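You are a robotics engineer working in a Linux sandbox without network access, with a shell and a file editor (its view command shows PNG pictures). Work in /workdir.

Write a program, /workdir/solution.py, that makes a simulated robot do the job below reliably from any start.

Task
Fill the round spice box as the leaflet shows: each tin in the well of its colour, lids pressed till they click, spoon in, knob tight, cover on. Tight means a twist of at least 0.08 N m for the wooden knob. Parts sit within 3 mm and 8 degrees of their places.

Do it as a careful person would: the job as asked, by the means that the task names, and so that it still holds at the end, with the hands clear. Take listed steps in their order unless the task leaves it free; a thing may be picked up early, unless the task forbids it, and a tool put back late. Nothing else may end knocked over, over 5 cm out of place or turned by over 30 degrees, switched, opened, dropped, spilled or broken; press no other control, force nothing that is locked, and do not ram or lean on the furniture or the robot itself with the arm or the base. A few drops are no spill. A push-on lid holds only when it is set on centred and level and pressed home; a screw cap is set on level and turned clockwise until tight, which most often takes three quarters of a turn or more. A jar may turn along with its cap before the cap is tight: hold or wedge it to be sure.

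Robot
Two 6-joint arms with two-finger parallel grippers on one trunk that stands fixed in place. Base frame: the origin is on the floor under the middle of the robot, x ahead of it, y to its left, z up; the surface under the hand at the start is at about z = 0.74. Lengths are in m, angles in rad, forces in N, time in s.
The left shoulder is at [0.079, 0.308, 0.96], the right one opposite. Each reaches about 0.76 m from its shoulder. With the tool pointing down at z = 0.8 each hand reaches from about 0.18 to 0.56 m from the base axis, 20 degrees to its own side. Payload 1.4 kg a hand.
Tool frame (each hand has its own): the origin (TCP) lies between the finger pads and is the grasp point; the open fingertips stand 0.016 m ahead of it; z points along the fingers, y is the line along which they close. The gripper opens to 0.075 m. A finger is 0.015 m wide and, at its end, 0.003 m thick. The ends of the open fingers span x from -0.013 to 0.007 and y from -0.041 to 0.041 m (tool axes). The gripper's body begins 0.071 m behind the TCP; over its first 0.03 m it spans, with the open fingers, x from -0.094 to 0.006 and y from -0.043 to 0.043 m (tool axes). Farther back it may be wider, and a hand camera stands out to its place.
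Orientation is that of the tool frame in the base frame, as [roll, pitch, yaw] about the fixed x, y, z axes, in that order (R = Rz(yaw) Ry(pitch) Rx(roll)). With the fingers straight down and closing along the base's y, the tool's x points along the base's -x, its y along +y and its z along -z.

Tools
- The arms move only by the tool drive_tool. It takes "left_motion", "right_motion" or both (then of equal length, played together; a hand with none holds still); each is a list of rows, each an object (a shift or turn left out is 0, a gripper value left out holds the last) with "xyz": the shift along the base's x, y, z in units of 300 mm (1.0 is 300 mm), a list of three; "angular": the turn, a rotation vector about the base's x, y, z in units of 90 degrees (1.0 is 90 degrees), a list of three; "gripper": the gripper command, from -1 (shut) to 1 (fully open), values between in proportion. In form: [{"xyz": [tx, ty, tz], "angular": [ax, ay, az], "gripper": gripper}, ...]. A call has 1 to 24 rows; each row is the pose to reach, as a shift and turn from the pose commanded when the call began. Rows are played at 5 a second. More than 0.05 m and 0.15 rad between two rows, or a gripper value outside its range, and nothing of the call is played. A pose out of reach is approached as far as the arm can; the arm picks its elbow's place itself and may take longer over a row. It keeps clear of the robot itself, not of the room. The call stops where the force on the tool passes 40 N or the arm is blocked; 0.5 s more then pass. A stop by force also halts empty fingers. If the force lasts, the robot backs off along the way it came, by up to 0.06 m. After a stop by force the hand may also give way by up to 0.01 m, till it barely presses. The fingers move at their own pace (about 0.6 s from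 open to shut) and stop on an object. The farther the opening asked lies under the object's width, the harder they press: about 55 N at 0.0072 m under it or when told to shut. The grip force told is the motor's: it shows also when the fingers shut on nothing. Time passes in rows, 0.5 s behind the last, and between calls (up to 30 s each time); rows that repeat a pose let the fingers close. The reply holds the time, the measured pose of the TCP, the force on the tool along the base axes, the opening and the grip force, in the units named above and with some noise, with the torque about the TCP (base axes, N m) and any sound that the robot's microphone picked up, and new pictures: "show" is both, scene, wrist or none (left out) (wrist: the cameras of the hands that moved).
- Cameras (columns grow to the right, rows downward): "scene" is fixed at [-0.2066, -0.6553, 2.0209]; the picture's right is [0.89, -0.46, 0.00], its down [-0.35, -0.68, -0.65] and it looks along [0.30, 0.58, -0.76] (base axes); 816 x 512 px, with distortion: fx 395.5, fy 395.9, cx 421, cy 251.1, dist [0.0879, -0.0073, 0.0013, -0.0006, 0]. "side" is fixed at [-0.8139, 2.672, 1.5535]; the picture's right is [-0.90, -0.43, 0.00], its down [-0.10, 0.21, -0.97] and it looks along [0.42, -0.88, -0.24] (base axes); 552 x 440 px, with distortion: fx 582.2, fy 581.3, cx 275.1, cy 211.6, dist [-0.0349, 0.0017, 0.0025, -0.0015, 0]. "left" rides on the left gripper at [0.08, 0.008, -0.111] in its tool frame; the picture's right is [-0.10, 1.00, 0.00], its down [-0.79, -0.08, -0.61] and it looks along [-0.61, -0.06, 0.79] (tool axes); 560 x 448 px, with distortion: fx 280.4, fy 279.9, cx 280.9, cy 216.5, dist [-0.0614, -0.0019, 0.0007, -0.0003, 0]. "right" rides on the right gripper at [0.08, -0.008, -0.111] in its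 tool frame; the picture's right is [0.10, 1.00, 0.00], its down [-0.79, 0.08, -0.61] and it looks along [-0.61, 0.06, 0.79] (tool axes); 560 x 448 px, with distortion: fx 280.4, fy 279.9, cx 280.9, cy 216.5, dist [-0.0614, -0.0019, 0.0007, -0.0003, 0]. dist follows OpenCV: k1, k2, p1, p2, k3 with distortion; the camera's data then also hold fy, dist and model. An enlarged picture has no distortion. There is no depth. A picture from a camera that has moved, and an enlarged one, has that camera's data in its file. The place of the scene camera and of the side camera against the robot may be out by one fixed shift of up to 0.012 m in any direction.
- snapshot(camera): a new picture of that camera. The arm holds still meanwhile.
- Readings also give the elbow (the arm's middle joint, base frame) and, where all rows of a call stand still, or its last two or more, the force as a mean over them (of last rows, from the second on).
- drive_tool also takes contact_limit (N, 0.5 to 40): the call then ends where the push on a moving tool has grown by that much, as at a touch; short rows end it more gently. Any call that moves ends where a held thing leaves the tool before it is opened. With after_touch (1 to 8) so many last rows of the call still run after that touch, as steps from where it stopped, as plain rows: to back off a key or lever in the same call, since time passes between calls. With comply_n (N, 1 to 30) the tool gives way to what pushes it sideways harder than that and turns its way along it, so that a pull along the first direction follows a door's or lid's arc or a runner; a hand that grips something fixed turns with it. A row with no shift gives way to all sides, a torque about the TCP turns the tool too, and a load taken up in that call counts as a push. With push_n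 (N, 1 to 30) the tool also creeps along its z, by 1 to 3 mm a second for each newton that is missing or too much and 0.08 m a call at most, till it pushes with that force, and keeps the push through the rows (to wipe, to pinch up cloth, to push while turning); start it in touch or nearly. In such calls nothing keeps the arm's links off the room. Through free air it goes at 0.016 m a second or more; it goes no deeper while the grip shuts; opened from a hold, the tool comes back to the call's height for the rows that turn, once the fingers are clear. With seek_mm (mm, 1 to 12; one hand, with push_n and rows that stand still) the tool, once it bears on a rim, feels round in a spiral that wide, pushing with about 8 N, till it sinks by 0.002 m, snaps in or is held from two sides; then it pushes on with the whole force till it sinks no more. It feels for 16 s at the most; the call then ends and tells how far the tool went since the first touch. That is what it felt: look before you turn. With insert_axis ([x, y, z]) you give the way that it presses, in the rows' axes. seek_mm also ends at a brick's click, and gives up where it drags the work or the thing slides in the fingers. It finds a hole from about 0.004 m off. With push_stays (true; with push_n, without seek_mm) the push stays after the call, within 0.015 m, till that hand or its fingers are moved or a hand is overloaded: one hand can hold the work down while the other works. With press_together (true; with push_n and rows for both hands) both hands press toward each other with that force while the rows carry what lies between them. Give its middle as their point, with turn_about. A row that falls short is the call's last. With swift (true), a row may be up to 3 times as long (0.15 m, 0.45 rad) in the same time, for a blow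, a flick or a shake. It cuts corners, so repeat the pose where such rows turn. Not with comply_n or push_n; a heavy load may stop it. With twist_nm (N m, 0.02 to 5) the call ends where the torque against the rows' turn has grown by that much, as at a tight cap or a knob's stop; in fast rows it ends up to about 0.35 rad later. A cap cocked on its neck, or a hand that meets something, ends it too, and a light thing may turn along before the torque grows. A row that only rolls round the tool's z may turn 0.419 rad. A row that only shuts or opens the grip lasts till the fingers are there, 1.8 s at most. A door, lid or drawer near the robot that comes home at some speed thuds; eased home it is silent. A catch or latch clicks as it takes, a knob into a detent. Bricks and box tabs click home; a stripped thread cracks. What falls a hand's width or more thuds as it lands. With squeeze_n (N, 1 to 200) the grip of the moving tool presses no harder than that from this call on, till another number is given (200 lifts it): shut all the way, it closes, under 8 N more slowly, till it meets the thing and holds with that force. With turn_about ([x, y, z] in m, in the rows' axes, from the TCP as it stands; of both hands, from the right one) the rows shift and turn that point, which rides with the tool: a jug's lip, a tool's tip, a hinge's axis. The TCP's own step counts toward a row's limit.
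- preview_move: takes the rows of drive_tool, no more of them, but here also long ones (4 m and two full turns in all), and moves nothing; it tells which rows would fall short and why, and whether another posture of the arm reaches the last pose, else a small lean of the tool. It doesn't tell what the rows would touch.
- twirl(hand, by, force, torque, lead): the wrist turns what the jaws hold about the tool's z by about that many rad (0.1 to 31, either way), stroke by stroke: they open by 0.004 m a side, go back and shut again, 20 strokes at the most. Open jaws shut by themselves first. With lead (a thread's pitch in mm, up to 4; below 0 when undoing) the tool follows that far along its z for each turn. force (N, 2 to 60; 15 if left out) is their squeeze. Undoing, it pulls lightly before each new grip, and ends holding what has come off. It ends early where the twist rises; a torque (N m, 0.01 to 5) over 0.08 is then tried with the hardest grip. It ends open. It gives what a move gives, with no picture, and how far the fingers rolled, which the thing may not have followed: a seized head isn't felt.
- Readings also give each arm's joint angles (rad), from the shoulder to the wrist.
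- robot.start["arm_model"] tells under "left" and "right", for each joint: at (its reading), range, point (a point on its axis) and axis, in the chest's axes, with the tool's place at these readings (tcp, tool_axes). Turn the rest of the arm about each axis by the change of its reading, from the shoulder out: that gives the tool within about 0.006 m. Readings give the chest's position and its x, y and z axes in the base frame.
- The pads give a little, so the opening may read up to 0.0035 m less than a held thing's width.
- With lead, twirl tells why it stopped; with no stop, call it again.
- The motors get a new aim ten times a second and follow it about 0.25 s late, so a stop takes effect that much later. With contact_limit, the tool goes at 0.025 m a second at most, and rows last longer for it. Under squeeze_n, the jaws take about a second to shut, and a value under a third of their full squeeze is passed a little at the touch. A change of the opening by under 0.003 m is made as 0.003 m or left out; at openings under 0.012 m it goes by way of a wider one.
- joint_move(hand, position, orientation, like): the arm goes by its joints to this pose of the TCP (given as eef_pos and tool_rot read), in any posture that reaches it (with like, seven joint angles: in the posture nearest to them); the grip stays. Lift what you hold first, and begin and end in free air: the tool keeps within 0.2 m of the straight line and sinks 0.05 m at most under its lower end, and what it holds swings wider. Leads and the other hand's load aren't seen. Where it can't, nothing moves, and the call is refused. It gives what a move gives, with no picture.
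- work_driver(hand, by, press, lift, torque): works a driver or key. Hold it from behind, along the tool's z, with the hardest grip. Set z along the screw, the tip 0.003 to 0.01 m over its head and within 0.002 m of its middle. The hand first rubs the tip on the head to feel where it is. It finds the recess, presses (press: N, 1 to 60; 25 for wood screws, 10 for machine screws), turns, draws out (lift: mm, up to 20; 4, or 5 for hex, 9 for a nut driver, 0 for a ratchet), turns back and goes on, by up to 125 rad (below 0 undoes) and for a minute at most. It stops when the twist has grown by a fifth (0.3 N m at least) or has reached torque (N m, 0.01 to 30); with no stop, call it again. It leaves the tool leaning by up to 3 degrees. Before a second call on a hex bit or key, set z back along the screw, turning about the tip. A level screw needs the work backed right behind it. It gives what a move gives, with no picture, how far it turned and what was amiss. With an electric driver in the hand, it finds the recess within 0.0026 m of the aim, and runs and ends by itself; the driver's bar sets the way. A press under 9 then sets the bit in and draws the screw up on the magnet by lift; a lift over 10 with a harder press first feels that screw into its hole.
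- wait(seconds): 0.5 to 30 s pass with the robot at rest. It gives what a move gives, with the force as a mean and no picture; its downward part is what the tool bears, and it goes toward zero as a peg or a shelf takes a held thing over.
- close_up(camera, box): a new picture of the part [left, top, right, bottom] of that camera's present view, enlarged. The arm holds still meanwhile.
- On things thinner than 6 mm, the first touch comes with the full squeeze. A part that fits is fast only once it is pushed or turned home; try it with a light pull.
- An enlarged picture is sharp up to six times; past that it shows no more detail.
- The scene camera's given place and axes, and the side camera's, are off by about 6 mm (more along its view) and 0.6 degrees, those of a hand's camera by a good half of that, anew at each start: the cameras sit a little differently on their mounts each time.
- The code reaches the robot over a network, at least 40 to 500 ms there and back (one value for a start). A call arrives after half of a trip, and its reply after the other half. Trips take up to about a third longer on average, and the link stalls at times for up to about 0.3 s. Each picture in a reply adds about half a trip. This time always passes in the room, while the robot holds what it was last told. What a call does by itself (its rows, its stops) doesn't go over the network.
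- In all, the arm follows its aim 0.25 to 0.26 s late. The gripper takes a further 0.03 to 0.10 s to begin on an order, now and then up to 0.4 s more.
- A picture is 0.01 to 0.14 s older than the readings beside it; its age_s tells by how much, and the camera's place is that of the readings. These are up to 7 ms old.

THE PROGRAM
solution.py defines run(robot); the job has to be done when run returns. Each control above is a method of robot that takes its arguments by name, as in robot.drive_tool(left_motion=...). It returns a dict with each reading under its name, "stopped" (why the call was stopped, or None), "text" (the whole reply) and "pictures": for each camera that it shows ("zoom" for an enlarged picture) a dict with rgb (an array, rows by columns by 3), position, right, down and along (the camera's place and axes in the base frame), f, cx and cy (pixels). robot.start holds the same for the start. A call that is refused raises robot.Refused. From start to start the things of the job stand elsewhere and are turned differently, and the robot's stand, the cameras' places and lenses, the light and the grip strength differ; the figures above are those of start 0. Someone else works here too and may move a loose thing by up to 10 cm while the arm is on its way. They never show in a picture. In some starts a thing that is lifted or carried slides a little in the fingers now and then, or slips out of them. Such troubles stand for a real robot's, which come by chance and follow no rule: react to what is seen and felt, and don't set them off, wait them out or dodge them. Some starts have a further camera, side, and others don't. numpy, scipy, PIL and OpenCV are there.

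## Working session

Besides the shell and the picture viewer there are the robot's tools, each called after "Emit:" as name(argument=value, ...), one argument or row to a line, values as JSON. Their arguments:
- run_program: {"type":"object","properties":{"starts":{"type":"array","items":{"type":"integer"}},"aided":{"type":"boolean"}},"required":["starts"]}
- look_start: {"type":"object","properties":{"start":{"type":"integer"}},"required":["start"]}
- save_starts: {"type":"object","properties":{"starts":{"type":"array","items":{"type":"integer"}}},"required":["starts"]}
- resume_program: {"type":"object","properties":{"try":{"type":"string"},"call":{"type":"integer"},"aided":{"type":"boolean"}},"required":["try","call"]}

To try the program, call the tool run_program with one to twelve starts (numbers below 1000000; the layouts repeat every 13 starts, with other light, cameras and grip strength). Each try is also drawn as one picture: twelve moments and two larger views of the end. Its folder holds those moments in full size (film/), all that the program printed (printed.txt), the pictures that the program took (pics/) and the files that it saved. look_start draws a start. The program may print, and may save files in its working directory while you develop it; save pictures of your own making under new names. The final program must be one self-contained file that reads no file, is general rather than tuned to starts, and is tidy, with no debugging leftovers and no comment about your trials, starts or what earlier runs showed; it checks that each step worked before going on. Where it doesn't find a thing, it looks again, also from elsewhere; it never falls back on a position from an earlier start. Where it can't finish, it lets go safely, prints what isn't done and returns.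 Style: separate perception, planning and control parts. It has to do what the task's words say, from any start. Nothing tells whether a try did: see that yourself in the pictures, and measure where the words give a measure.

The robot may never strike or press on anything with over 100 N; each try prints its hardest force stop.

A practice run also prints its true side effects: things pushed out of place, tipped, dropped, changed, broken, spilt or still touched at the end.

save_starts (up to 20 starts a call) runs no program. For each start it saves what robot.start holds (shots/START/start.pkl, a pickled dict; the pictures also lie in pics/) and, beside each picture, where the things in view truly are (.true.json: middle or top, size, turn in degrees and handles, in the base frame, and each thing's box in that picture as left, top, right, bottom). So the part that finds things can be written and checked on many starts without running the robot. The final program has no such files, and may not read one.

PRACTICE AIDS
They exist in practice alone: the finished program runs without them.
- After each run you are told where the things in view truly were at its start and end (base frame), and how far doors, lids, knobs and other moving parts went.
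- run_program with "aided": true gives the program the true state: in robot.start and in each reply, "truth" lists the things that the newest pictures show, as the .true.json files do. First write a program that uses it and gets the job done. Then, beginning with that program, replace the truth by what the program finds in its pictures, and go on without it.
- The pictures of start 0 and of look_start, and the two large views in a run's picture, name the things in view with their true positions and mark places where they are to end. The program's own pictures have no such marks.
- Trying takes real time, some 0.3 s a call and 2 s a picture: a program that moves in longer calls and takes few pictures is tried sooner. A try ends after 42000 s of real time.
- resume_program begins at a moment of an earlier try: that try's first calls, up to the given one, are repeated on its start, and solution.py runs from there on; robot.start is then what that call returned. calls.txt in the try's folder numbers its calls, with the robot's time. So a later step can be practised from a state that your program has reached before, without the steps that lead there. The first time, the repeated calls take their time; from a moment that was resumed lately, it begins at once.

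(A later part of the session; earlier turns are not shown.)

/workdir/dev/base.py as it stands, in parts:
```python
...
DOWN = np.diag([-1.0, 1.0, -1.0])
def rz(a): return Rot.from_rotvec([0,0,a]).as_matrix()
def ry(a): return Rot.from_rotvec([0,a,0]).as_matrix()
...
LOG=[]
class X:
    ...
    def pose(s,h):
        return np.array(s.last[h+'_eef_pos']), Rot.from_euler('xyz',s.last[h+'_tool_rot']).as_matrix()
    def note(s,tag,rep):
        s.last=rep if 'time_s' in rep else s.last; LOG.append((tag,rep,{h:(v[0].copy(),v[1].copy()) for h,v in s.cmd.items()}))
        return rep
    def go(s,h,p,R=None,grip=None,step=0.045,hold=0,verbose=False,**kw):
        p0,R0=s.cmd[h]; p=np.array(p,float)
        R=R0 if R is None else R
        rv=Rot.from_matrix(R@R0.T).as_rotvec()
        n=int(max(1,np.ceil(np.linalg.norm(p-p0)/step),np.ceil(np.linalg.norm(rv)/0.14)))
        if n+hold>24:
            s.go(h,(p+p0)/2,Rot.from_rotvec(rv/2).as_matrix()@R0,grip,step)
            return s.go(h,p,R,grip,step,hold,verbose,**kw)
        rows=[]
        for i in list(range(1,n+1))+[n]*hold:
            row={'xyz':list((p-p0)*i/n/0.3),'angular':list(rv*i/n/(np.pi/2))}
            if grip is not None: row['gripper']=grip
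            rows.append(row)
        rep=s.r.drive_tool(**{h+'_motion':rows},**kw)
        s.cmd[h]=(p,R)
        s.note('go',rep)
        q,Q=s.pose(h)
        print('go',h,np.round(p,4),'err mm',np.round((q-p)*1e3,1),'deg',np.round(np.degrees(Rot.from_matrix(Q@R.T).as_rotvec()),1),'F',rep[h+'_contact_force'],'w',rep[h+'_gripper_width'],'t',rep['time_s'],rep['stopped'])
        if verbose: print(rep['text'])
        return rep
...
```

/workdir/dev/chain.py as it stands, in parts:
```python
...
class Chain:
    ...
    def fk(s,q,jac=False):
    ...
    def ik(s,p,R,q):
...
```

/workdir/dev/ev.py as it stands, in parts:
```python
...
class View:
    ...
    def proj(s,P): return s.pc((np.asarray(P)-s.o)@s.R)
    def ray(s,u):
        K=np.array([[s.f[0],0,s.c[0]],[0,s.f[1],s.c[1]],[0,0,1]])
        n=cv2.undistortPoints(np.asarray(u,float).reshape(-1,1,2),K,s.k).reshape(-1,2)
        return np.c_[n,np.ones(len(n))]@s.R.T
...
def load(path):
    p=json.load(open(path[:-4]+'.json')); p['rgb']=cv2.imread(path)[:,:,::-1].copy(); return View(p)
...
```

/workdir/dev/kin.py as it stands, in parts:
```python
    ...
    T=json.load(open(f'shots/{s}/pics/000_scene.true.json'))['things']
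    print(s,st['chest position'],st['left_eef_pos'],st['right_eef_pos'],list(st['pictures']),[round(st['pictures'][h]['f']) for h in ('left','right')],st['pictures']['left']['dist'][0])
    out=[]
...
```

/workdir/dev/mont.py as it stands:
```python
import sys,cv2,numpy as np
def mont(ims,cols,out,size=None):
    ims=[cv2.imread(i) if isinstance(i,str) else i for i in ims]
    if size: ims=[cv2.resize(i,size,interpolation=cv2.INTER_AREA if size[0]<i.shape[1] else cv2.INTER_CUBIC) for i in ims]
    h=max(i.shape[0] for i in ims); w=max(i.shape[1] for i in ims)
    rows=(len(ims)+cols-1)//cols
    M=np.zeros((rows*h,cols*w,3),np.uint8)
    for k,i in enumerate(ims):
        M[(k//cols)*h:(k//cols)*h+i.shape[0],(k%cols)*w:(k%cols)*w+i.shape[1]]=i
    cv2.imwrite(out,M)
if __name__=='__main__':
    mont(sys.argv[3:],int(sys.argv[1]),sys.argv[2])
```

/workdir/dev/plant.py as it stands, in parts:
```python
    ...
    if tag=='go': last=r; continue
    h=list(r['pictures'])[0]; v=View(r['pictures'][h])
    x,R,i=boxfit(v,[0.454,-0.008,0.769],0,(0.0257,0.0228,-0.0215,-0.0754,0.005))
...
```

Emit:
run_program(
  starts=[0],
)

```text
start 0: the program ran to its end; ended at 15 s after 12 calls; force stops 0; side effects: none; picture: runs/007_start0/film.png
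truly, at the start (base frame, m): round spice box middle [0.454, -0.008, 0.755], turned -90.0 degrees; turmeric tin middle [0.458, 0.417, 0.765], turned -90.0 degrees; chili tin middle [0.293, 0.616, 0.761], turned -34.0 degrees; salt tin middle [0.438, 0.545, 0.761], turned 90.0 degrees; mint tin middle [0.264, -0.064, 0.761], turned -48.0 degrees; cumin tin middle [0.636, 0.578, 0.761], turned 43.0 degrees; mustard tin middle [0.458, 0.335, 0.765], turned -90.0 degrees; coriander tin middle [0.63, 0.299, 0.761], turned 61.0 degrees; spice spoon middle [0.439, -0.38, 0.777], turned -90.0 degrees; glazed box cover middle [0.479, -0.245, 0.779], turned -90.0 degrees; clear lid middle [0.557, 0.422, 0.755], turned -6.0 degrees; clear lid middle [0.381, 0.143, 0.751], turned 83.0 degrees; clear lid middle [0.381, 0.252, 0.755], turned 54.0 degrees; clear lid middle [0.539, 0.273, 0.755], turned 6.0 degrees; clear lid middle [0.286, 0.241, 0.755], turned -2.0 degrees; clear lid middle [0.37, -0.532, 0.751], turned 69.0 degrees
truly, at the end (base frame, m): round spice box middle [0.454, -0.008, 0.755], turned -90.0 degrees; turmeric tin middle [0.458, 0.417, 0.765], turned -90.0 degrees; chili tin middle [0.293, 0.616, 0.761], turned -34.0 degrees; salt tin middle [0.438, 0.545, 0.761], turned 90.0 degrees; mint tin middle [0.264, -0.064, 0.761], turned -48.0 degrees; cumin tin middle [0.636, 0.578, 0.761], turned 43.0 degrees; mustard tin middle [0.458, 0.335, 0.765], turned -90.0 degrees; coriander tin middle [0.63, 0.299, 0.761], turned 61.0 degrees; spice spoon middle [0.439, -0.38, 0.777], turned -90.0 degrees; glazed box cover middle [0.479, -0.245, 0.779], turned -90.0 degrees; clear lid middle [0.557, 0.422, 0.755], turned -6.0 degrees; clear lid middle [0.381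, 0.143, 0.751], turned 83.0 degrees; clear lid middle [0.381, 0.252, 0.755], turned 54.0 degrees; clear lid middle [0.539, 0.273, 0.755], turned 6.0 degrees; clear lid middle [0.286, 0.241, 0.755], turned -2.0 degrees; clear lid middle [0.37, -0.532, 0.751], turned 69.0 degrees
```

```bash
cd /workdir; python3 - <<'EOF'
import sys,pickle,cv2,numpy as np; sys.path.insert(0,'dev')
from mont import mont
from ev import *
L=pickle.load(open('runs/007_start0/log.pkl','rb')); out=[]
k=0
for t,r,c in L:
    if t=='go': last=r
    if t=='crossz':
        v=View(r['pictures']['zoom']); p=np.array(last['left_eef_pos']); R=Rot.from_euler('xyz',last['left_tool_rot']).as_matrix()
        if k!=1:
            # resample on a plane of the left tool frame, 4 px per mm
            a,b=np.meshgrid(np.arange(-110,110,0.25)/1e3,np.arange(-140,35,0.25)/1e3)
            P=np.stack([a,0*a-0.026,b],-1) if k==0 else np.stack([0*a,a,b],-1)
            u=v.proj(P@R.T+p).astype('float32'); im=cv2.remap(v.rgb[:,:,::-1].copy(),u[...,0],u[...,1],cv2.INTER_CUBIC); im=(255*(im/255.)**0.6).astype('uint8')
            for m in range(-100,110,20):
                cv2.line(im,((m+110)*4,0),((m+110)*4,699),(0,255,0) if m else (0,0,255),1); cv2.putText(im,str(m),((m+110)*4+2,690),0,0.45,(0,0,0))
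            for m in range(-120,35,20):
                cv2.line(im,(0,(m+140)*4),(879,(m+140)*4),(0,255,0) if m else (0,0,255),1); cv2.putText(im,str(m),(2,(m+140)*4-2),0,0.45,(0,0,0))
            out.append(im); print(R.T@(v.o-p))
        k+=1
mont(out,2,'v/a.png')
EOF
```

```text
[-0.01636067 -0.35427164 -0.01816688]
[-0.35351578  0.01307667 -0.03339964]
```

View /workdir/v/a.png

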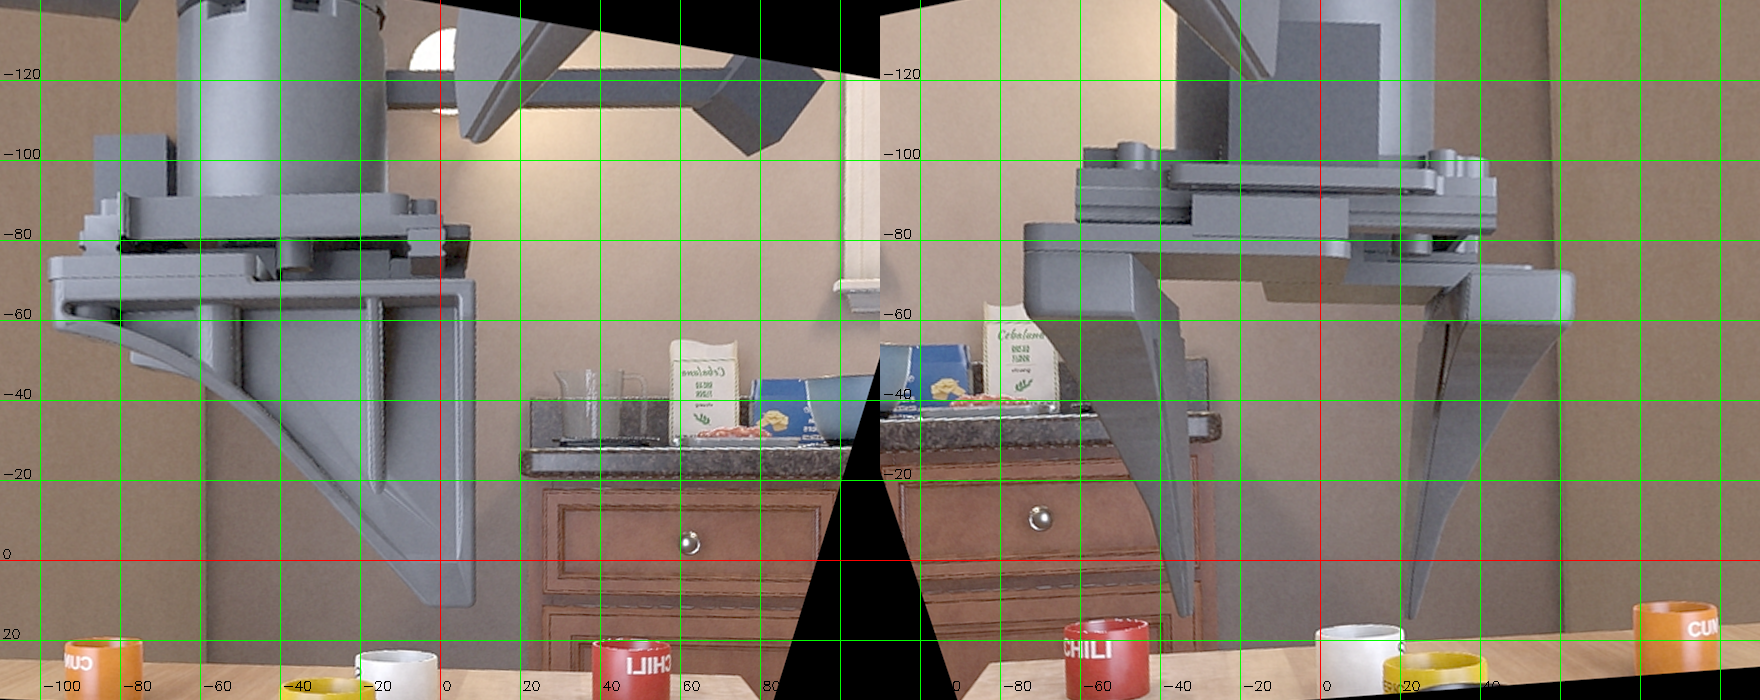

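```bash
cd /workdir; cat > dev/stiff.py <<'EOF'
import sys,pickle; sys.path.insert(0,'dev')
from chain import *
st=pickle.load(open('shots/0/start.pkl','rb'))
np.set_printoptions(precision=2,suppress=True,linewidth=220)
C={h:Chain(st,h) for h in('left','right')}
E=[];T=[]
for run,hs in(('003',('left','right')),('005',('left',)),('002',('left','right')),('006',('left','right')),('007',('left','right'))):
    for tag,r,cmd in pickle.load(open(f'runs/{run}_start0/log.pkl','rb')):
        if tag!='go': continue
        for h in hs:
            q=np.array(r[h+'_joint angles'])[J]; qc,e=C[h].ik(*cmd[h],q); Jm=C[h].fk(q,True)[2]
            E.append(qc-q); T.append(Jm.T@np.r_[r[h+'_contact_force'],r[h+'_moment']])
E=np.array(E);T=np.array(T)
for j in range(6):
    k=(E[:,j]@T[:,j])/(E[:,j]@E[:,j]); print(j,'kp',k,'res',np.std(T[:,j]-k*E[:,j]),'tau range',np.percentile(T[:,j],[2,98]),'corr',np.corrcoef(E[:,j],T[:,j])[0,1])
D=pickle.load(open('dev/plant.pkl','rb'))
for j in range(6):
    S=[d for d in D if d['tag']=='step%d'%j]; q0=S[0]['q'][j]
    print(j,np.degrees([d['q'][j]-q0 for d in S]))
L=pickle.load(open('runs/005_start0/log.pkl','rb'))
G=[r for t,r,c in L if t=='go'][2:122]
for j in range(6):
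    print('tau',j,np.array([(C['right'].fk(np.array(r['right_joint angles'])[J],True)[2].T@np.r_[r['right_contact_force'],r['right_moment']])[j] for r in G[20*j:20*j+20]]))
print(np.array([r['right_joint angles'] for r in G[80:90]])[:,J]*1000)
EOF
python3 dev/stiff.py
```

```text
0 kp -16.83947967839381 res 0.1923704279753621 tau range [-0.46  0.37] corr -0.2979943483325922
1 kp 21.188937413652365 res 0.4105837972958163 tau range [-0.91  1.56] corr 0.5880868820015027
2 kp -31.058165381115685 res 0.9660797193790523 tau range [-2.67  3.05] corr -0.535814868845268
3 kp 28.125637222943976 res 0.7435626142746826 tau range [-2.07  2.48] corr 0.5280155756902054
4 kp 0.04382082891684718 res 0.09558144677456679 tau range [-0.21  0.21] corr 0.004127188033166311
5 kp -4.630101522233766 res 0.09097153314010073 tau range [-0.24  0.3 ] corr -0.45965952260976684
0 [ 0.    0.17  0.46  0.69  0.86  1.2   1.2   0.97  0.86  0.69  0.46  0.17 -0.11 -0.4  -0.74 -0.92 -0.8  -0.74 -0.63 -0.52]
1 [0.   0.63 1.09 1.83 2.29 3.32 3.38 3.38 3.32 3.32 3.32 2.52 1.89 1.49 1.09 0.52 0.52 0.52 0.63 0.63]
2 [ 0.    0.11  0.11  0.11  0.17  0.52  0.52  0.52  0.52  0.52  0.4   0.4   0.4   0.   -0.11 -0.11 -0.11 -0.11 -0.11 -0.11]
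3 [ 0.    0.52  1.32  2.12  2.64  3.61  3.84  3.72  2.69  2.12  1.09  0.4  -0.29 -0.86 -1.89 -2.46 -2.58 -2.46 -1.26 -0.97]
4 [ 0.    0.69  1.2   2.01  2.69  3.5   3.61  3.5   2.92  2.18  1.2   0.63  0.   -0.97 -1.6  -2.52 -2.58 -2.12 -1.49 -0.92]
5 [ 0.    0.46  1.09  1.78  2.58  3.27  3.27  3.21  2.46  1.78  1.09  0.4  -0.29 -1.03 -1.83 -2.52 -2.64 -2.52 -2.01 -1.2 ]
tau 0 [-0.3  -0.43 -0.13 -0.05 -0.2  -0.24 -0.12 -0.16  0.55  0.44  0.21 -0.07  0.52  0.2   0.37  0.39  0.41  0.16 -0.18 -0.2 ]
tau 1 [-0.88 -0.7  -0.53 -0.29 -0.25  0.71 -0.05 -0.39 -0.99  1.26  0.77  0.31 -0.62  0.24 -0.04  0.45 -0.16  0.5   1.06  1.29]
tau 2 [-0.69 -0.91 -0.65 -0.3  -0.46  1.35  0.22  0.41  1.61  2.26  2.41  0.68  0.98  1.58  1.4   0.17  1.46  1.88 -1.92 -1.29]
tau 3 [ 0.44 -0.45  0.    0.47 -0.6   0.51  1.11  1.49  0.45  0.59 -0.27 -0.34  0.26  0.43 -0.78 -0.05 -0.34 -0.54  1.25 -0.16]
tau 4 [-0.12 -0.    0.05 -0.04  0.1  -0.06  0.05  0.07  0.3   0.1   0.01  0.05  0.07 -0.02 -0.15 -0.01  0.05  0.1  -0.29  0.11]
tau 5 [-0.03 -0.08 -0.12 -0.09 -0.12 -0.04  0.03  0.07  0.09  0.07  0.07  0.07  0.08  0.08  0.03  0.05  0.02 -0.05 -0.1  -0.09]
[[ 593.  803. 1143. 1185. 1569.    2.]
 [ 593.  803. 1143. 1189. 1581.    2.]
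 [ 593.  803. 1143. 1187. 1590.    2.]
 [ 592.  803. 1143. 1187. 1604.    2.]
 [ 593.  803. 1143. 1187. 1616.    2.]
 [ 593.  803. 1143. 1187. 1630.    2.]
 [ 593.  803. 1143. 1187. 1632.    2.]
 [ 593.  803. 1143. 1187. 1630.    2.]
 [ 593.  803. 1143. 1187. 1620.    2.]
 [ 593.  803. 1143. 1187. 1607.    2.]]
```

```bash
cd /workdir; cat >> dev/stiff.py <<'EOF'
print('----')
A=[];B=[];A2=[];Mo=[];AM=[]
for run,hs in(('003',('left','right')),('005',('left',)),('002',('left','right')),('006',('left','right')),('007',('left','right'))):
    for tag,r,cmd in pickle.load(open(f'runs/{run}_start0/log.pkl','rb')):
        if tag!='go': continue
        for h in hs:
            q=np.array(r[h+'_joint angles'])[J]; qc,e=C[h].ik(*cmd[h],q); Jm=C[h].fk(q,True)[2]
            if np.abs(qc-q).max()<0.004: continue
            W=np.linalg.inv(Jm.T)*(qc-q); A.append(W[:3]); B.append(r[h+'_contact_force']); AM.append(W[3:]); Mo.append(r[h+'_moment'])
            A2.append(np.linalg.pinv(Jm[:3].T)*(qc-q))
for nm,a,b in(('full',A,B),('pos',A2,B),('mom',AM,Mo)):
    a=np.vstack(a);b=np.concatenate(b); k=np.linalg.lstsq(a,b,rcond=None)[0]; print(nm,k,np.std(b),np.std(b-a@k))
EOF
python3 dev/stiff.py | sed -n '/----/,$p'
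```

```text
----
full [-23.06 -53.11  10.87 -15.01 -29.13   2.06] 4.023240079338905 2.4959703202494365
pos [-18.1  -17.72 -47.75  11.41  33.24  51.41] 4.023240079338905 3.3249777106787892
mom [-0.86 -0.59  0.63 -1.26 -2.44 -3.16] 0.07430822616695401 0.05117170656041568
```

```bash
cd /workdir; cat dev/base.py dev/chain.py > solution.py; cat >> solution.py <<'EOF'
def run(robot):
    x=X(robot); rng=np.random.default_rng(1)
    for h,sg in(('left',1),('right',-1)):
        C=Chain(robot.start,h)
        p,R=x.pose(h); p=p+[0,0,-0.01]
        rep=robot.joint_move(hand=h,position=list(p),orientation=list(Rot.from_matrix(R).as_euler('xyz')),like=x.last[h+'_joint angles'])
        x.cmd[h]=(p,R); x.note('jm',rep)
        for k in range(14):
            while True:
                az=rng.uniform(-0.3,0.5)*sg; r=rng.uniform(0.25,0.55)
                p=np.array([0.06+r*np.cos(az),0.3*sg+r*np.sin(az),rng.uniform(0.88,0.92)]); R=rz(az+rng.uniform(-.6,.6))@ry(-rng.uniform(0,0.5))@DOWN
                q,e=C.ik(p,R,np.array(x.last[h+'_joint angles'])[J])
                if e<1e-4 and q[2]>0.7 and q[3]<1.35 and p[0]>0.3: break
            x.go(h,p,R); LOG[-1]=('big',)+LOG[-1][1:]
            x.note('wait',robot.wait(seconds=0.6))
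            for m in range(4):
                q2=q+(-1)**m*np.radians([1,3,4,3,2,2])*rng.uniform(0.7,1.2,6)*[1,1,-1,1,1,1]
                x.go(h,*C.fk(q2),step=0.006 if m>1 else 0.045,hold=1); LOG[-1]=('small',)+LOG[-1][1:]
        x.go(h,[0.3,0.3*sg,0.95],DOWN)
    # press on the bare counter, far right
    h='right'; C=Chain(robot.start,h)
    x.go(h,[0.27,-0.64,0.9],rz(-1.0)@DOWN,grip=-1); x.go(h,[0.27,-0.64,0.78])
    for z in (0.77,0.76,0.755,0.75,0.745,0.74,0.73,0.72,0.71,0.70,0.69,0.68):
        r=x.go(h,[0.27,-0.64,z],step=0.005,hold=2); LOG[-1]=('press',)+LOG[-1][1:]
        if r['stopped'] or r['right_contact_force'][2]>30: print(r['stopped']); break
    x.go(h,[0.27,-0.64,0.85])
    pickle.dump(({k:v for k,v in robot.start.items() if k!='pictures'},LOG),open('log.pkl','wb'))
EOF
sed -i "s/^        print('go',h/        if verbose or 'reach' in rep['text']: print('go',h/" solution.py
```

```text
(no output)
```

Emit:
run_program(
  starts=[0,2],
)

```text
start 0: the program ran to its end; ended at 269 s after 187 calls; force stops 0; side effects: none; picture: runs/008_start0/film.png
truly, at the start (base frame, m): round spice box middle [0.454, -0.008, 0.755], turned -90.0 degrees; turmeric tin middle [0.458, 0.417, 0.765], turned -90.0 degrees; chili tin middle [0.293, 0.616, 0.761], turned -34.0 degrees; salt tin middle [0.438, 0.545, 0.761], turned 90.0 degrees; mint tin middle [0.264, -0.064, 0.761], turned -48.0 degrees; cumin tin middle [0.636, 0.578, 0.761], turned 43.0 degrees; mustard tin middle [0.458, 0.335, 0.765], turned -90.0 degrees; coriander tin middle [0.63, 0.299, 0.761], turned 61.0 degrees; spice spoon middle [0.439, -0.38, 0.777], turned -90.0 degrees; glazed box cover middle [0.479, -0.245, 0.779], turned -90.0 degrees; clear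 lid middle [0.557, 0.422, 0.755], turned -6.0 degrees; clear lid middle [0.381, 0.143, 0.751], turned 83.0 degrees; clear lid middle [0.381, 0.252, 0.755], turned 54.0 degrees; clear lid middle [0.539, 0.273, 0.755], turned 6.0 degrees; clear lid middle [0.286, 0.241, 0.755], turned -2.0 degrees; clear lid middle [0.37, -0.532, 0.751], turned 69.0 degrees
truly, at the end (base frame, m): round spice box middle [0.454, -0.008, 0.755], turned -90.0 degrees; turmeric tin middle [0.458, 0.417, 0.765], turned -90.0 degrees; chili tin middle [0.293, 0.616, 0.761], turned -34.0 degrees; salt tin middle [0.438, 0.545, 0.761], turned 90.0 degrees; mint tin middle [0.264, -0.064, 0.761], turned -48.0 degrees; cumin tin middle [0.636, 0.578, 0.761], turned 43.0 degrees; mustard tin middle [0.458, 0.335, 0.765], turned -90.0 degrees; coriander tin middle [0.63, 0.299, 0.761], turned 61.0 degrees; glazed box cover middle [0.479, -0.245, 0.779], turned -90.0 degrees; clear lid middle [0.557, 0.422, 0.755], turned -6.0 degrees; clear lid middle [0.381, 0.143, 0.751], turned 83.0 degrees; clear lid middle [0.381, 0.252, 0.755], turned 54.0 degrees; clear lid middle [0.539, 0.273, 0.755], turned 6.0 degrees; clear lid middle [0.286, 0.241, 0.755], turned -2.0 degrees; clear lid middle [0.37, -0.532, 0.751], turned 69.0 degrees; clear lid middle [0.327, -0.32, 0.759], turned -87.0 degrees
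None

start 2: the program ran to its end; ended at 242 s after 187 calls; force stops 0; side effects: none; picture: runs/008_start2/film.png
truly, at the start (base frame, m): round spice box middle [0.531, -0.094, 0.755], turned -113.0 degrees; turmeric tin middle [0.558, 0.317, 0.765], turned -90.0 degrees; chili tin middle [0.473, 0.249, 0.765], turned 98.0 degrees; salt tin middle [0.601, 0.397, 0.761], turned -24.0 degrees; mint tin middle [0.558, 0.153, 0.765], turned -90.0 degrees; cumin tin middle [0.434, 0.463, 0.761], turned 145.0 degrees; mustard tin middle [0.558, 0.235, 0.765], turned -90.0 degrees; coriander tin middle [0.638, 0.177, 0.765], turned 22.0 degrees; spice spoon middle [0.539, -0.48, 0.777], turned -90.0 degrees; glazed box cover middle [0.579, -0.345, 0.779], turned -90.0 degrees; clear lid middle [0.387, 0.335, 0.755], turned -67.0 degrees; clear lid middle [0.352, -0.124, 0.751], turned -84.0 degrees; clear lid middle [0.351, -0.015, 0.751], turned 26.0 degrees; clear lid middle [0.331, 0.199, 0.753], turned -167.0 degrees; clear lid middle [0.482, 0.158, 0.755], turned 109.0 degrees; clear lid middle [0.364, -0.337, 0.759], turned 130.0 degrees
truly, at the end (base frame, m): round spice box middle [0.531, -0.094, 0.755], turned -113.0 degrees; turmeric tin middle [0.558, 0.317, 0.765], turned -90.0 degrees; chili tin middle [0.473, 0.249, 0.765], turned 98.0 degrees; salt tin middle [0.601, 0.397, 0.761], turned -24.0 degrees; mint tin middle [0.558, 0.153, 0.765], turned -90.0 degrees; cumin tin middle [0.434, 0.463, 0.761], turned 145.0 degrees; mustard tin middle [0.558, 0.235, 0.765], turned -90.0 degrees; coriander tin middle [0.638, 0.177, 0.765], turned 22.0 degrees; glazed box cover middle [0.579, -0.345, 0.779], turned -90.0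 degrees; clear lid middle [0.387, 0.335, 0.755], turned -67.0 degrees; clear lid middle [0.352, -0.124, 0.751], turned -84.0 degrees; clear lid middle [0.351, -0.015, 0.751], turned 26.0 degrees; clear lid middle [0.331, 0.199, 0.753], turned -167.0 degrees; clear lid middle [0.482, 0.158, 0.755], turned 109.0 degrees; clear lid middle [0.364, -0.337, 0.759], turned 130.0 degrees; clear lid middle [0.376, -0.518, 0.757], turned -113.0 degrees
```

```bash
cd /workdir; ls runs; cat > dev/fric.py <<'EOF'
import sys,pickle,glob; sys.path.insert(0,'dev')
from chain import *
np.set_printoptions(precision=2,suppress=True,linewidth=220)
for f in sorted(glob.glob('runs/00[89]*/log.pkl')):
    st,L=pickle.load(open(f,'rb'))
    for h in('left','right'):
        C=Chain(st,h); prev=None; rows=[]; creep=[]
        for tag,r,cmd in L:
            q=np.array(r[h+'_joint angles'])[J]; qc,e=C.ik(*cmd[h],q)
            if prev is not None and tag=='small' and np.abs(qc-pc).max()>0.01:
                p,R,Jm=C.fk(q,True); rows.append((q-prev,qc-q,np.hypot(p[0]-0.06,abs(p[1])-0.3),q))
            if tag=='wait' and np.abs(q-prev).max()>0: creep.append(np.abs(q-prev))
            if tag=='press' and h=='right': print('  z',cmd[h][0][2].round(3),np.array(r['right_eef_pos'])*1e3,r['right_contact_force'],r['right_moment'],np.degrees(qc-q))
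            prev=q; pc=qc
        dq=np.array([r[0] for r in rows]); e=np.degrees([r[1] for r in rows]); rad=np.array([r[2] for r in rows])-0.4
        print(f,h,'creep',np.degrees(np.mean(creep,0)),np.degrees(np.max(creep,0)))
        for j in range(6):
            m=np.abs(dq[:,j])>0.005; s=np.sign(dq[m,j]); A=np.c_[s,s*rad[m]*10,s*0+1,rad[m]*10]; k=np.linalg.lstsq(A,e[m,j],rcond=None)[0]
            print('   ',j,m.sum(),'band,band/dm,bias,bias/dm',k,'res %.2f'%np.std(e[m,j]-A@k))
EOF
python3 dev/fric.py
```

```text
002_start0
003_start0
004_start0
005_start0
006_start0
007_start0
008_start0
008_start2
runs/008_start0/log.pkl left creep [0.08 0.   0.09 0.33 0.31 0.72] [0.11 0.   0.34 1.72 1.2  2.41]
    0 56 band,band/dm,bias,bias/dm [ 0.35 -0.02 -0.03 -0.02] res 0.11
    1 56 band,band/dm,bias,bias/dm [ 1.23  0.22 -0.1  -0.02] res 0.23
    2 56 band,band/dm,bias,bias/dm [ 0.93 -0.   -0.29  0.05] res 0.29
    3 56 band,band/dm,bias,bias/dm [ 0.78 -0.02  0.12 -0.07] res 0.21
    4 56 band,band/dm,bias,bias/dm [ 0.65  0.   -0.08  0.02] res 0.10
    5 56 band,band/dm,bias,bias/dm [ 0.75 -0.02 -0.05 -0.05] res 0.15
  z 0.77 [ 271.1 -645.3  780.3] [-0.9, 0.7, 3.6] [0.05, 0.07, 0.05] [ 0.21  1.35  0.35 -0.35 -0.18  0.5 ]
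  z 0.76 [ 271.  -645.5  770.7] [-0.1, 0.1, 2.5] [0.07, 0.06, 0.07] [ 0.21  1.45  0.26 -0.3  -0.18  0.5 ]
  z 0.755 [ 271.2 -646.   765.4] [-0.7, -0.2, 2.6] [0.07, 0.06, 0.05] [ 0.21  1.24  0.43 -0.38 -0.18  0.5 ]
  z 0.75 [ 271.4 -646.6  761. ] [-1.2, -0.4, 3.6] [0.09, 0.06, 0.07] [ 0.21  1.32  0.47 -0.44 -0.18  0.5 ]
  z 0.745 [ 271.2 -646.2  757.5] [-0.6, 0.7, 4.4] [0.06, 0.05, 0.04] [ 0.21  1.65  0.42 -0.66 -0.18  0.5 ]
  z 0.74 [ 271.2 -646.2  757.3] [-1.0, 2.1, 6.3] [0.12, 0.05, 0.03] [ 0.21  2.15  0.53 -1.39 -0.18  0.5 ]
  z 0.73 [ 271.  -646.2  756.9] [-1.4, 1.0, 9.9] [0.15, 0.05, 0.06] [ 0.21  3.44  0.67 -2.7  -0.18  0.61]
  z 0.72 [ 270.9 -646.3  756.3] [-1.9, 3.4, 14.8] [0.17, 0.08, 0.04] [ 0.21  4.71  0.72 -4.02 -0.18  0.61]
  z 0.71 [ 270.9 -646.1  755.7] [-4.1, 4.8, 19.3] [0.03, -0.05, 0.08] [ 0.21  5.74  1.08 -5.75 -0.18  0.61]
  z 0.7 [ 270.9 -646.7  755. ] [-4.0, 4.9, 23.0] [0.07, -0.05, 0.07] [ 0.21  6.7   1.63 -7.61 -0.18  0.61]
  z 0.69 [ 270.7 -647.   754.4] [-4.2, 6.3, 27.6] [-0.21, -0.1, 0.04] [ 0.33  7.52  2.21 -9.52 -0.18  0.61]
  z 0.68 [ 270.8 -646.6  753.6] [-4.8, 4.6, 31.3] [-0.15, -0.21, 0.1] [  0.33   8.62   2.52 -11.22  -0.18   0.61]
runs/008_start0/log.pkl right creep [0.06 0.02 0.06 0.45 0.29 0.72] [0.11 0.23 0.29 1.95 0.8  1.72]
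    0 56 band,band/dm,bias,bias/dm [ 0.24 -0.03 -0.    0.04] res 0.11
    1 54 band,band/dm,bias,bias/dm [ 1.17  0.2  -0.05 -0.03] res 0.18
    2 56 band,band/dm,bias,bias/dm [ 0.79 -0.06 -0.32 -0.13] res 0.28
    3 56 band,band/dm,bias,bias/dm [ 0.85 -0.02  0.07  0.08] res 0.24
    4 56 band,band/dm,bias,bias/dm [ 0.71  0.03 -0.1   0.02] res 0.15
    5 55 band,band/dm,bias,bias/dm [ 0.72  0.02 -0.03  0.04] res 0.14
runs/008_start2/log.pkl left creep [0.04 0.06 0.15 0.38 0.24 0.55] [0.11 0.23 0.74 2.18 0.69 1.6 ]
    0 55 band,band/dm,bias,bias/dm [ 0.35 -0.04  0.02  0.  ] res 0.12
    1 55 band,band/dm,bias,bias/dm [ 1.25  0.33 -0.13 -0.01] res 0.17
    2 56 band,band/dm,bias,bias/dm [ 0.92  0.02 -0.14 -0.03] res 0.23
    3 56 band,band/dm,bias,bias/dm [ 0.77 -0.01 -0.03 -0.  ] res 0.19
    4 56 band,band/dm,bias,bias/dm [ 0.62 -0.   -0.1   0.01] res 0.13
    5 56 band,band/dm,bias,bias/dm [ 0.63 -0.01  0.03 -0.01] res 0.15
  z 0.77 [ 271.7 -645.6  781.3] [-0.7, 0.4, 2.7] [0.09, 0.09, 0.04] [ 0.12  1.43  0.41 -0.32 -0.13  0.4 ]
  z 0.76 [ 271.5 -645.7  770.4] [-0.4, -1.4, 2.9] [0.1, 0.04, 0.07] [ 0.17  1.36  0.31 -0.22 -0.13  0.4 ]
  z 0.755 [ 271.1 -645.1  765.4] [-0.8, -0.7, 2.6] [0.03, 0.03, 0.04] [ 0.17  1.38  0.26 -0.35 -0.13  0.4 ]
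  z 0.75 [ 271.4 -645.8  760.9] [-0.7, -0.4, 3.6] [0.05, 0.03, 0.08] [ 0.17  1.46  0.35 -0.29 -0.13  0.4 ]
  z 0.745 [ 271.3 -645.8  756.5] [-0.9, -0.2, 3.0] [0.06, 0.04, 0.07] [ 0.17  1.56  0.13 -0.35 -0.13  0.46]
  z 0.74 [ 271.5 -646.   751.3] [-0.9, 0.1, 3.3] [0.01, 0.09, 0.06] [ 0.17  1.49  0.24 -0.39 -0.13  0.46]
  z 0.73 [ 271.4 -646.5  741.7] [-0.9, 0.1, 2.9] [0.02, 0.04, 0.07] [ 0.17  1.57  0.21 -0.38 -0.13  0.46]
  z 0.72 [ 271.1 -646.3  730.4] [-0.9, -1.1, 2.7] [0.04, 0.03, 0.07] [ 0.17  1.52  0.14 -0.26 -0.13  0.46]
  z 0.71 [ 271.  -646.1  719.9] [-1.6, -0.2, 3.3] [0.02, 0.08, 0.07] [ 0.29  1.41  0.1  -0.28 -0.13  0.4 ]
  z 0.7 [ 270.3 -645.4  713.4] [-2.2, 2.6, 4.6] [0.03, -0.16, 0.01] [ 0.29  1.91 -0.04 -0.75 -0.13  0.4 ]
  z 0.69 [ 269.8 -645.7  711.9] [-4.1, 5.0, 9.5] [-0.29, -0.4, -0.01] [ 0.29  3.13 -0.26 -1.93 -0.18  0.4 ]
  z 0.68 [ 268.3 -646.3  709.9] [-6.2, 6.5, 14.3] [-0.53, -0.64, 0.01] [ 0.4   4.17 -0.07 -3.39 -0.58  0.46]
runs/008_start2/log.pkl right creep [0.03 0.05 0.13 0.39 0.34 0.93] [0.11 0.17 0.52 1.6  0.63 2.01]
    0 56 band,band/dm,bias,bias/dm [ 0.36 -0.04 -0.06  0.04] res 0.09
    1 54 band,band/dm,bias,bias/dm [ 1.25  0.29 -0.08 -0.04] res 0.18
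    2 56 band,band/dm,bias,bias/dm [ 0.88  0.02 -0.33 -0.09] res 0.25
    3 56 band,band/dm,bias,bias/dm [0.86 0.02 0.08 0.02] res 0.21
    4 54 band,band/dm,bias,bias/dm [ 0.83  0.01 -0.12  0.03] res 0.14
    5 55 band,band/dm,bias,bias/dm [ 0.6  -0.03 -0.06  0.  ] res 0.10
```

```bash
cd /workdir; python3 - <<'EOF'
import sys,pickle,cv2,numpy as np; sys.path.insert(0,'dev')
from mont import mont
from ev import *
out=[]
for s in (0,1,2,3,4,5,6,7,9,10,11,12):
    v=load(f'shots/{s}/pics/000_scene.png')
    y,x=np.meshgrid(np.arange(0.85,-0.85,-0.003),np.arange(1.0,0.1,-0.003))
    u=v.proj(np.stack([x,y,0*x+0.74],-1)).astype('float32'); im=cv2.remap(v.rgb[:,:,::-1].copy(),u[...,0],u[...,1],cv2.INTER_CUBIC); im=(255*(im/255.)**0.8).astype('uint8')
    for m in np.arange(0.2,1,0.2): cv2.line(im,(0,int((1-m)/0.003)),(600,int((1-m)/0.003)),(0,255,0),1); cv2.putText(im,'%.1f'%m,(0,int((1-m)/0.003)),0,0.4,(255,255,255))
    for m in (-.6,-.3,0,.3,.6): cv2.line(im,(int((.85-m)/0.003),0),(int((.85-m)/0.003),300),(0,255,0),1)
    cv2.putText(im,str(s),(30,20),0,0.7,(255,255,255),2); out.append(im)
mont(out,3,'v/a.png')
# platform corners from two scene views
def tri(obs):
    A=0;b=0
    for s,u in obs:
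        v=load(f'shots/{s}/pics/000_scene.png'); d=v.ray([u])[0]; d/=np.linalg.norm(d); M=np.eye(3)-np.outer(d,d); A=A+M; b=b+M@v.o
    return np.linalg.solve(A,b).round(3)
print('front right',tri([(0,(509,430)),(1,(1390-816,352)),(3,(1386-816,857-512)),(5,(1447-816,367)),(7,(1337-816,972-512))]))
print('front left',tri([(1,(1021-816,292)),(3,(1028-816,847-512)),(5,(1063-816,287)),(2,(433,700-512))]))
EOF
```

```text
front right [ 0.159 -0.438  0.855]
front left [0.153 0.442 0.85 ]
```

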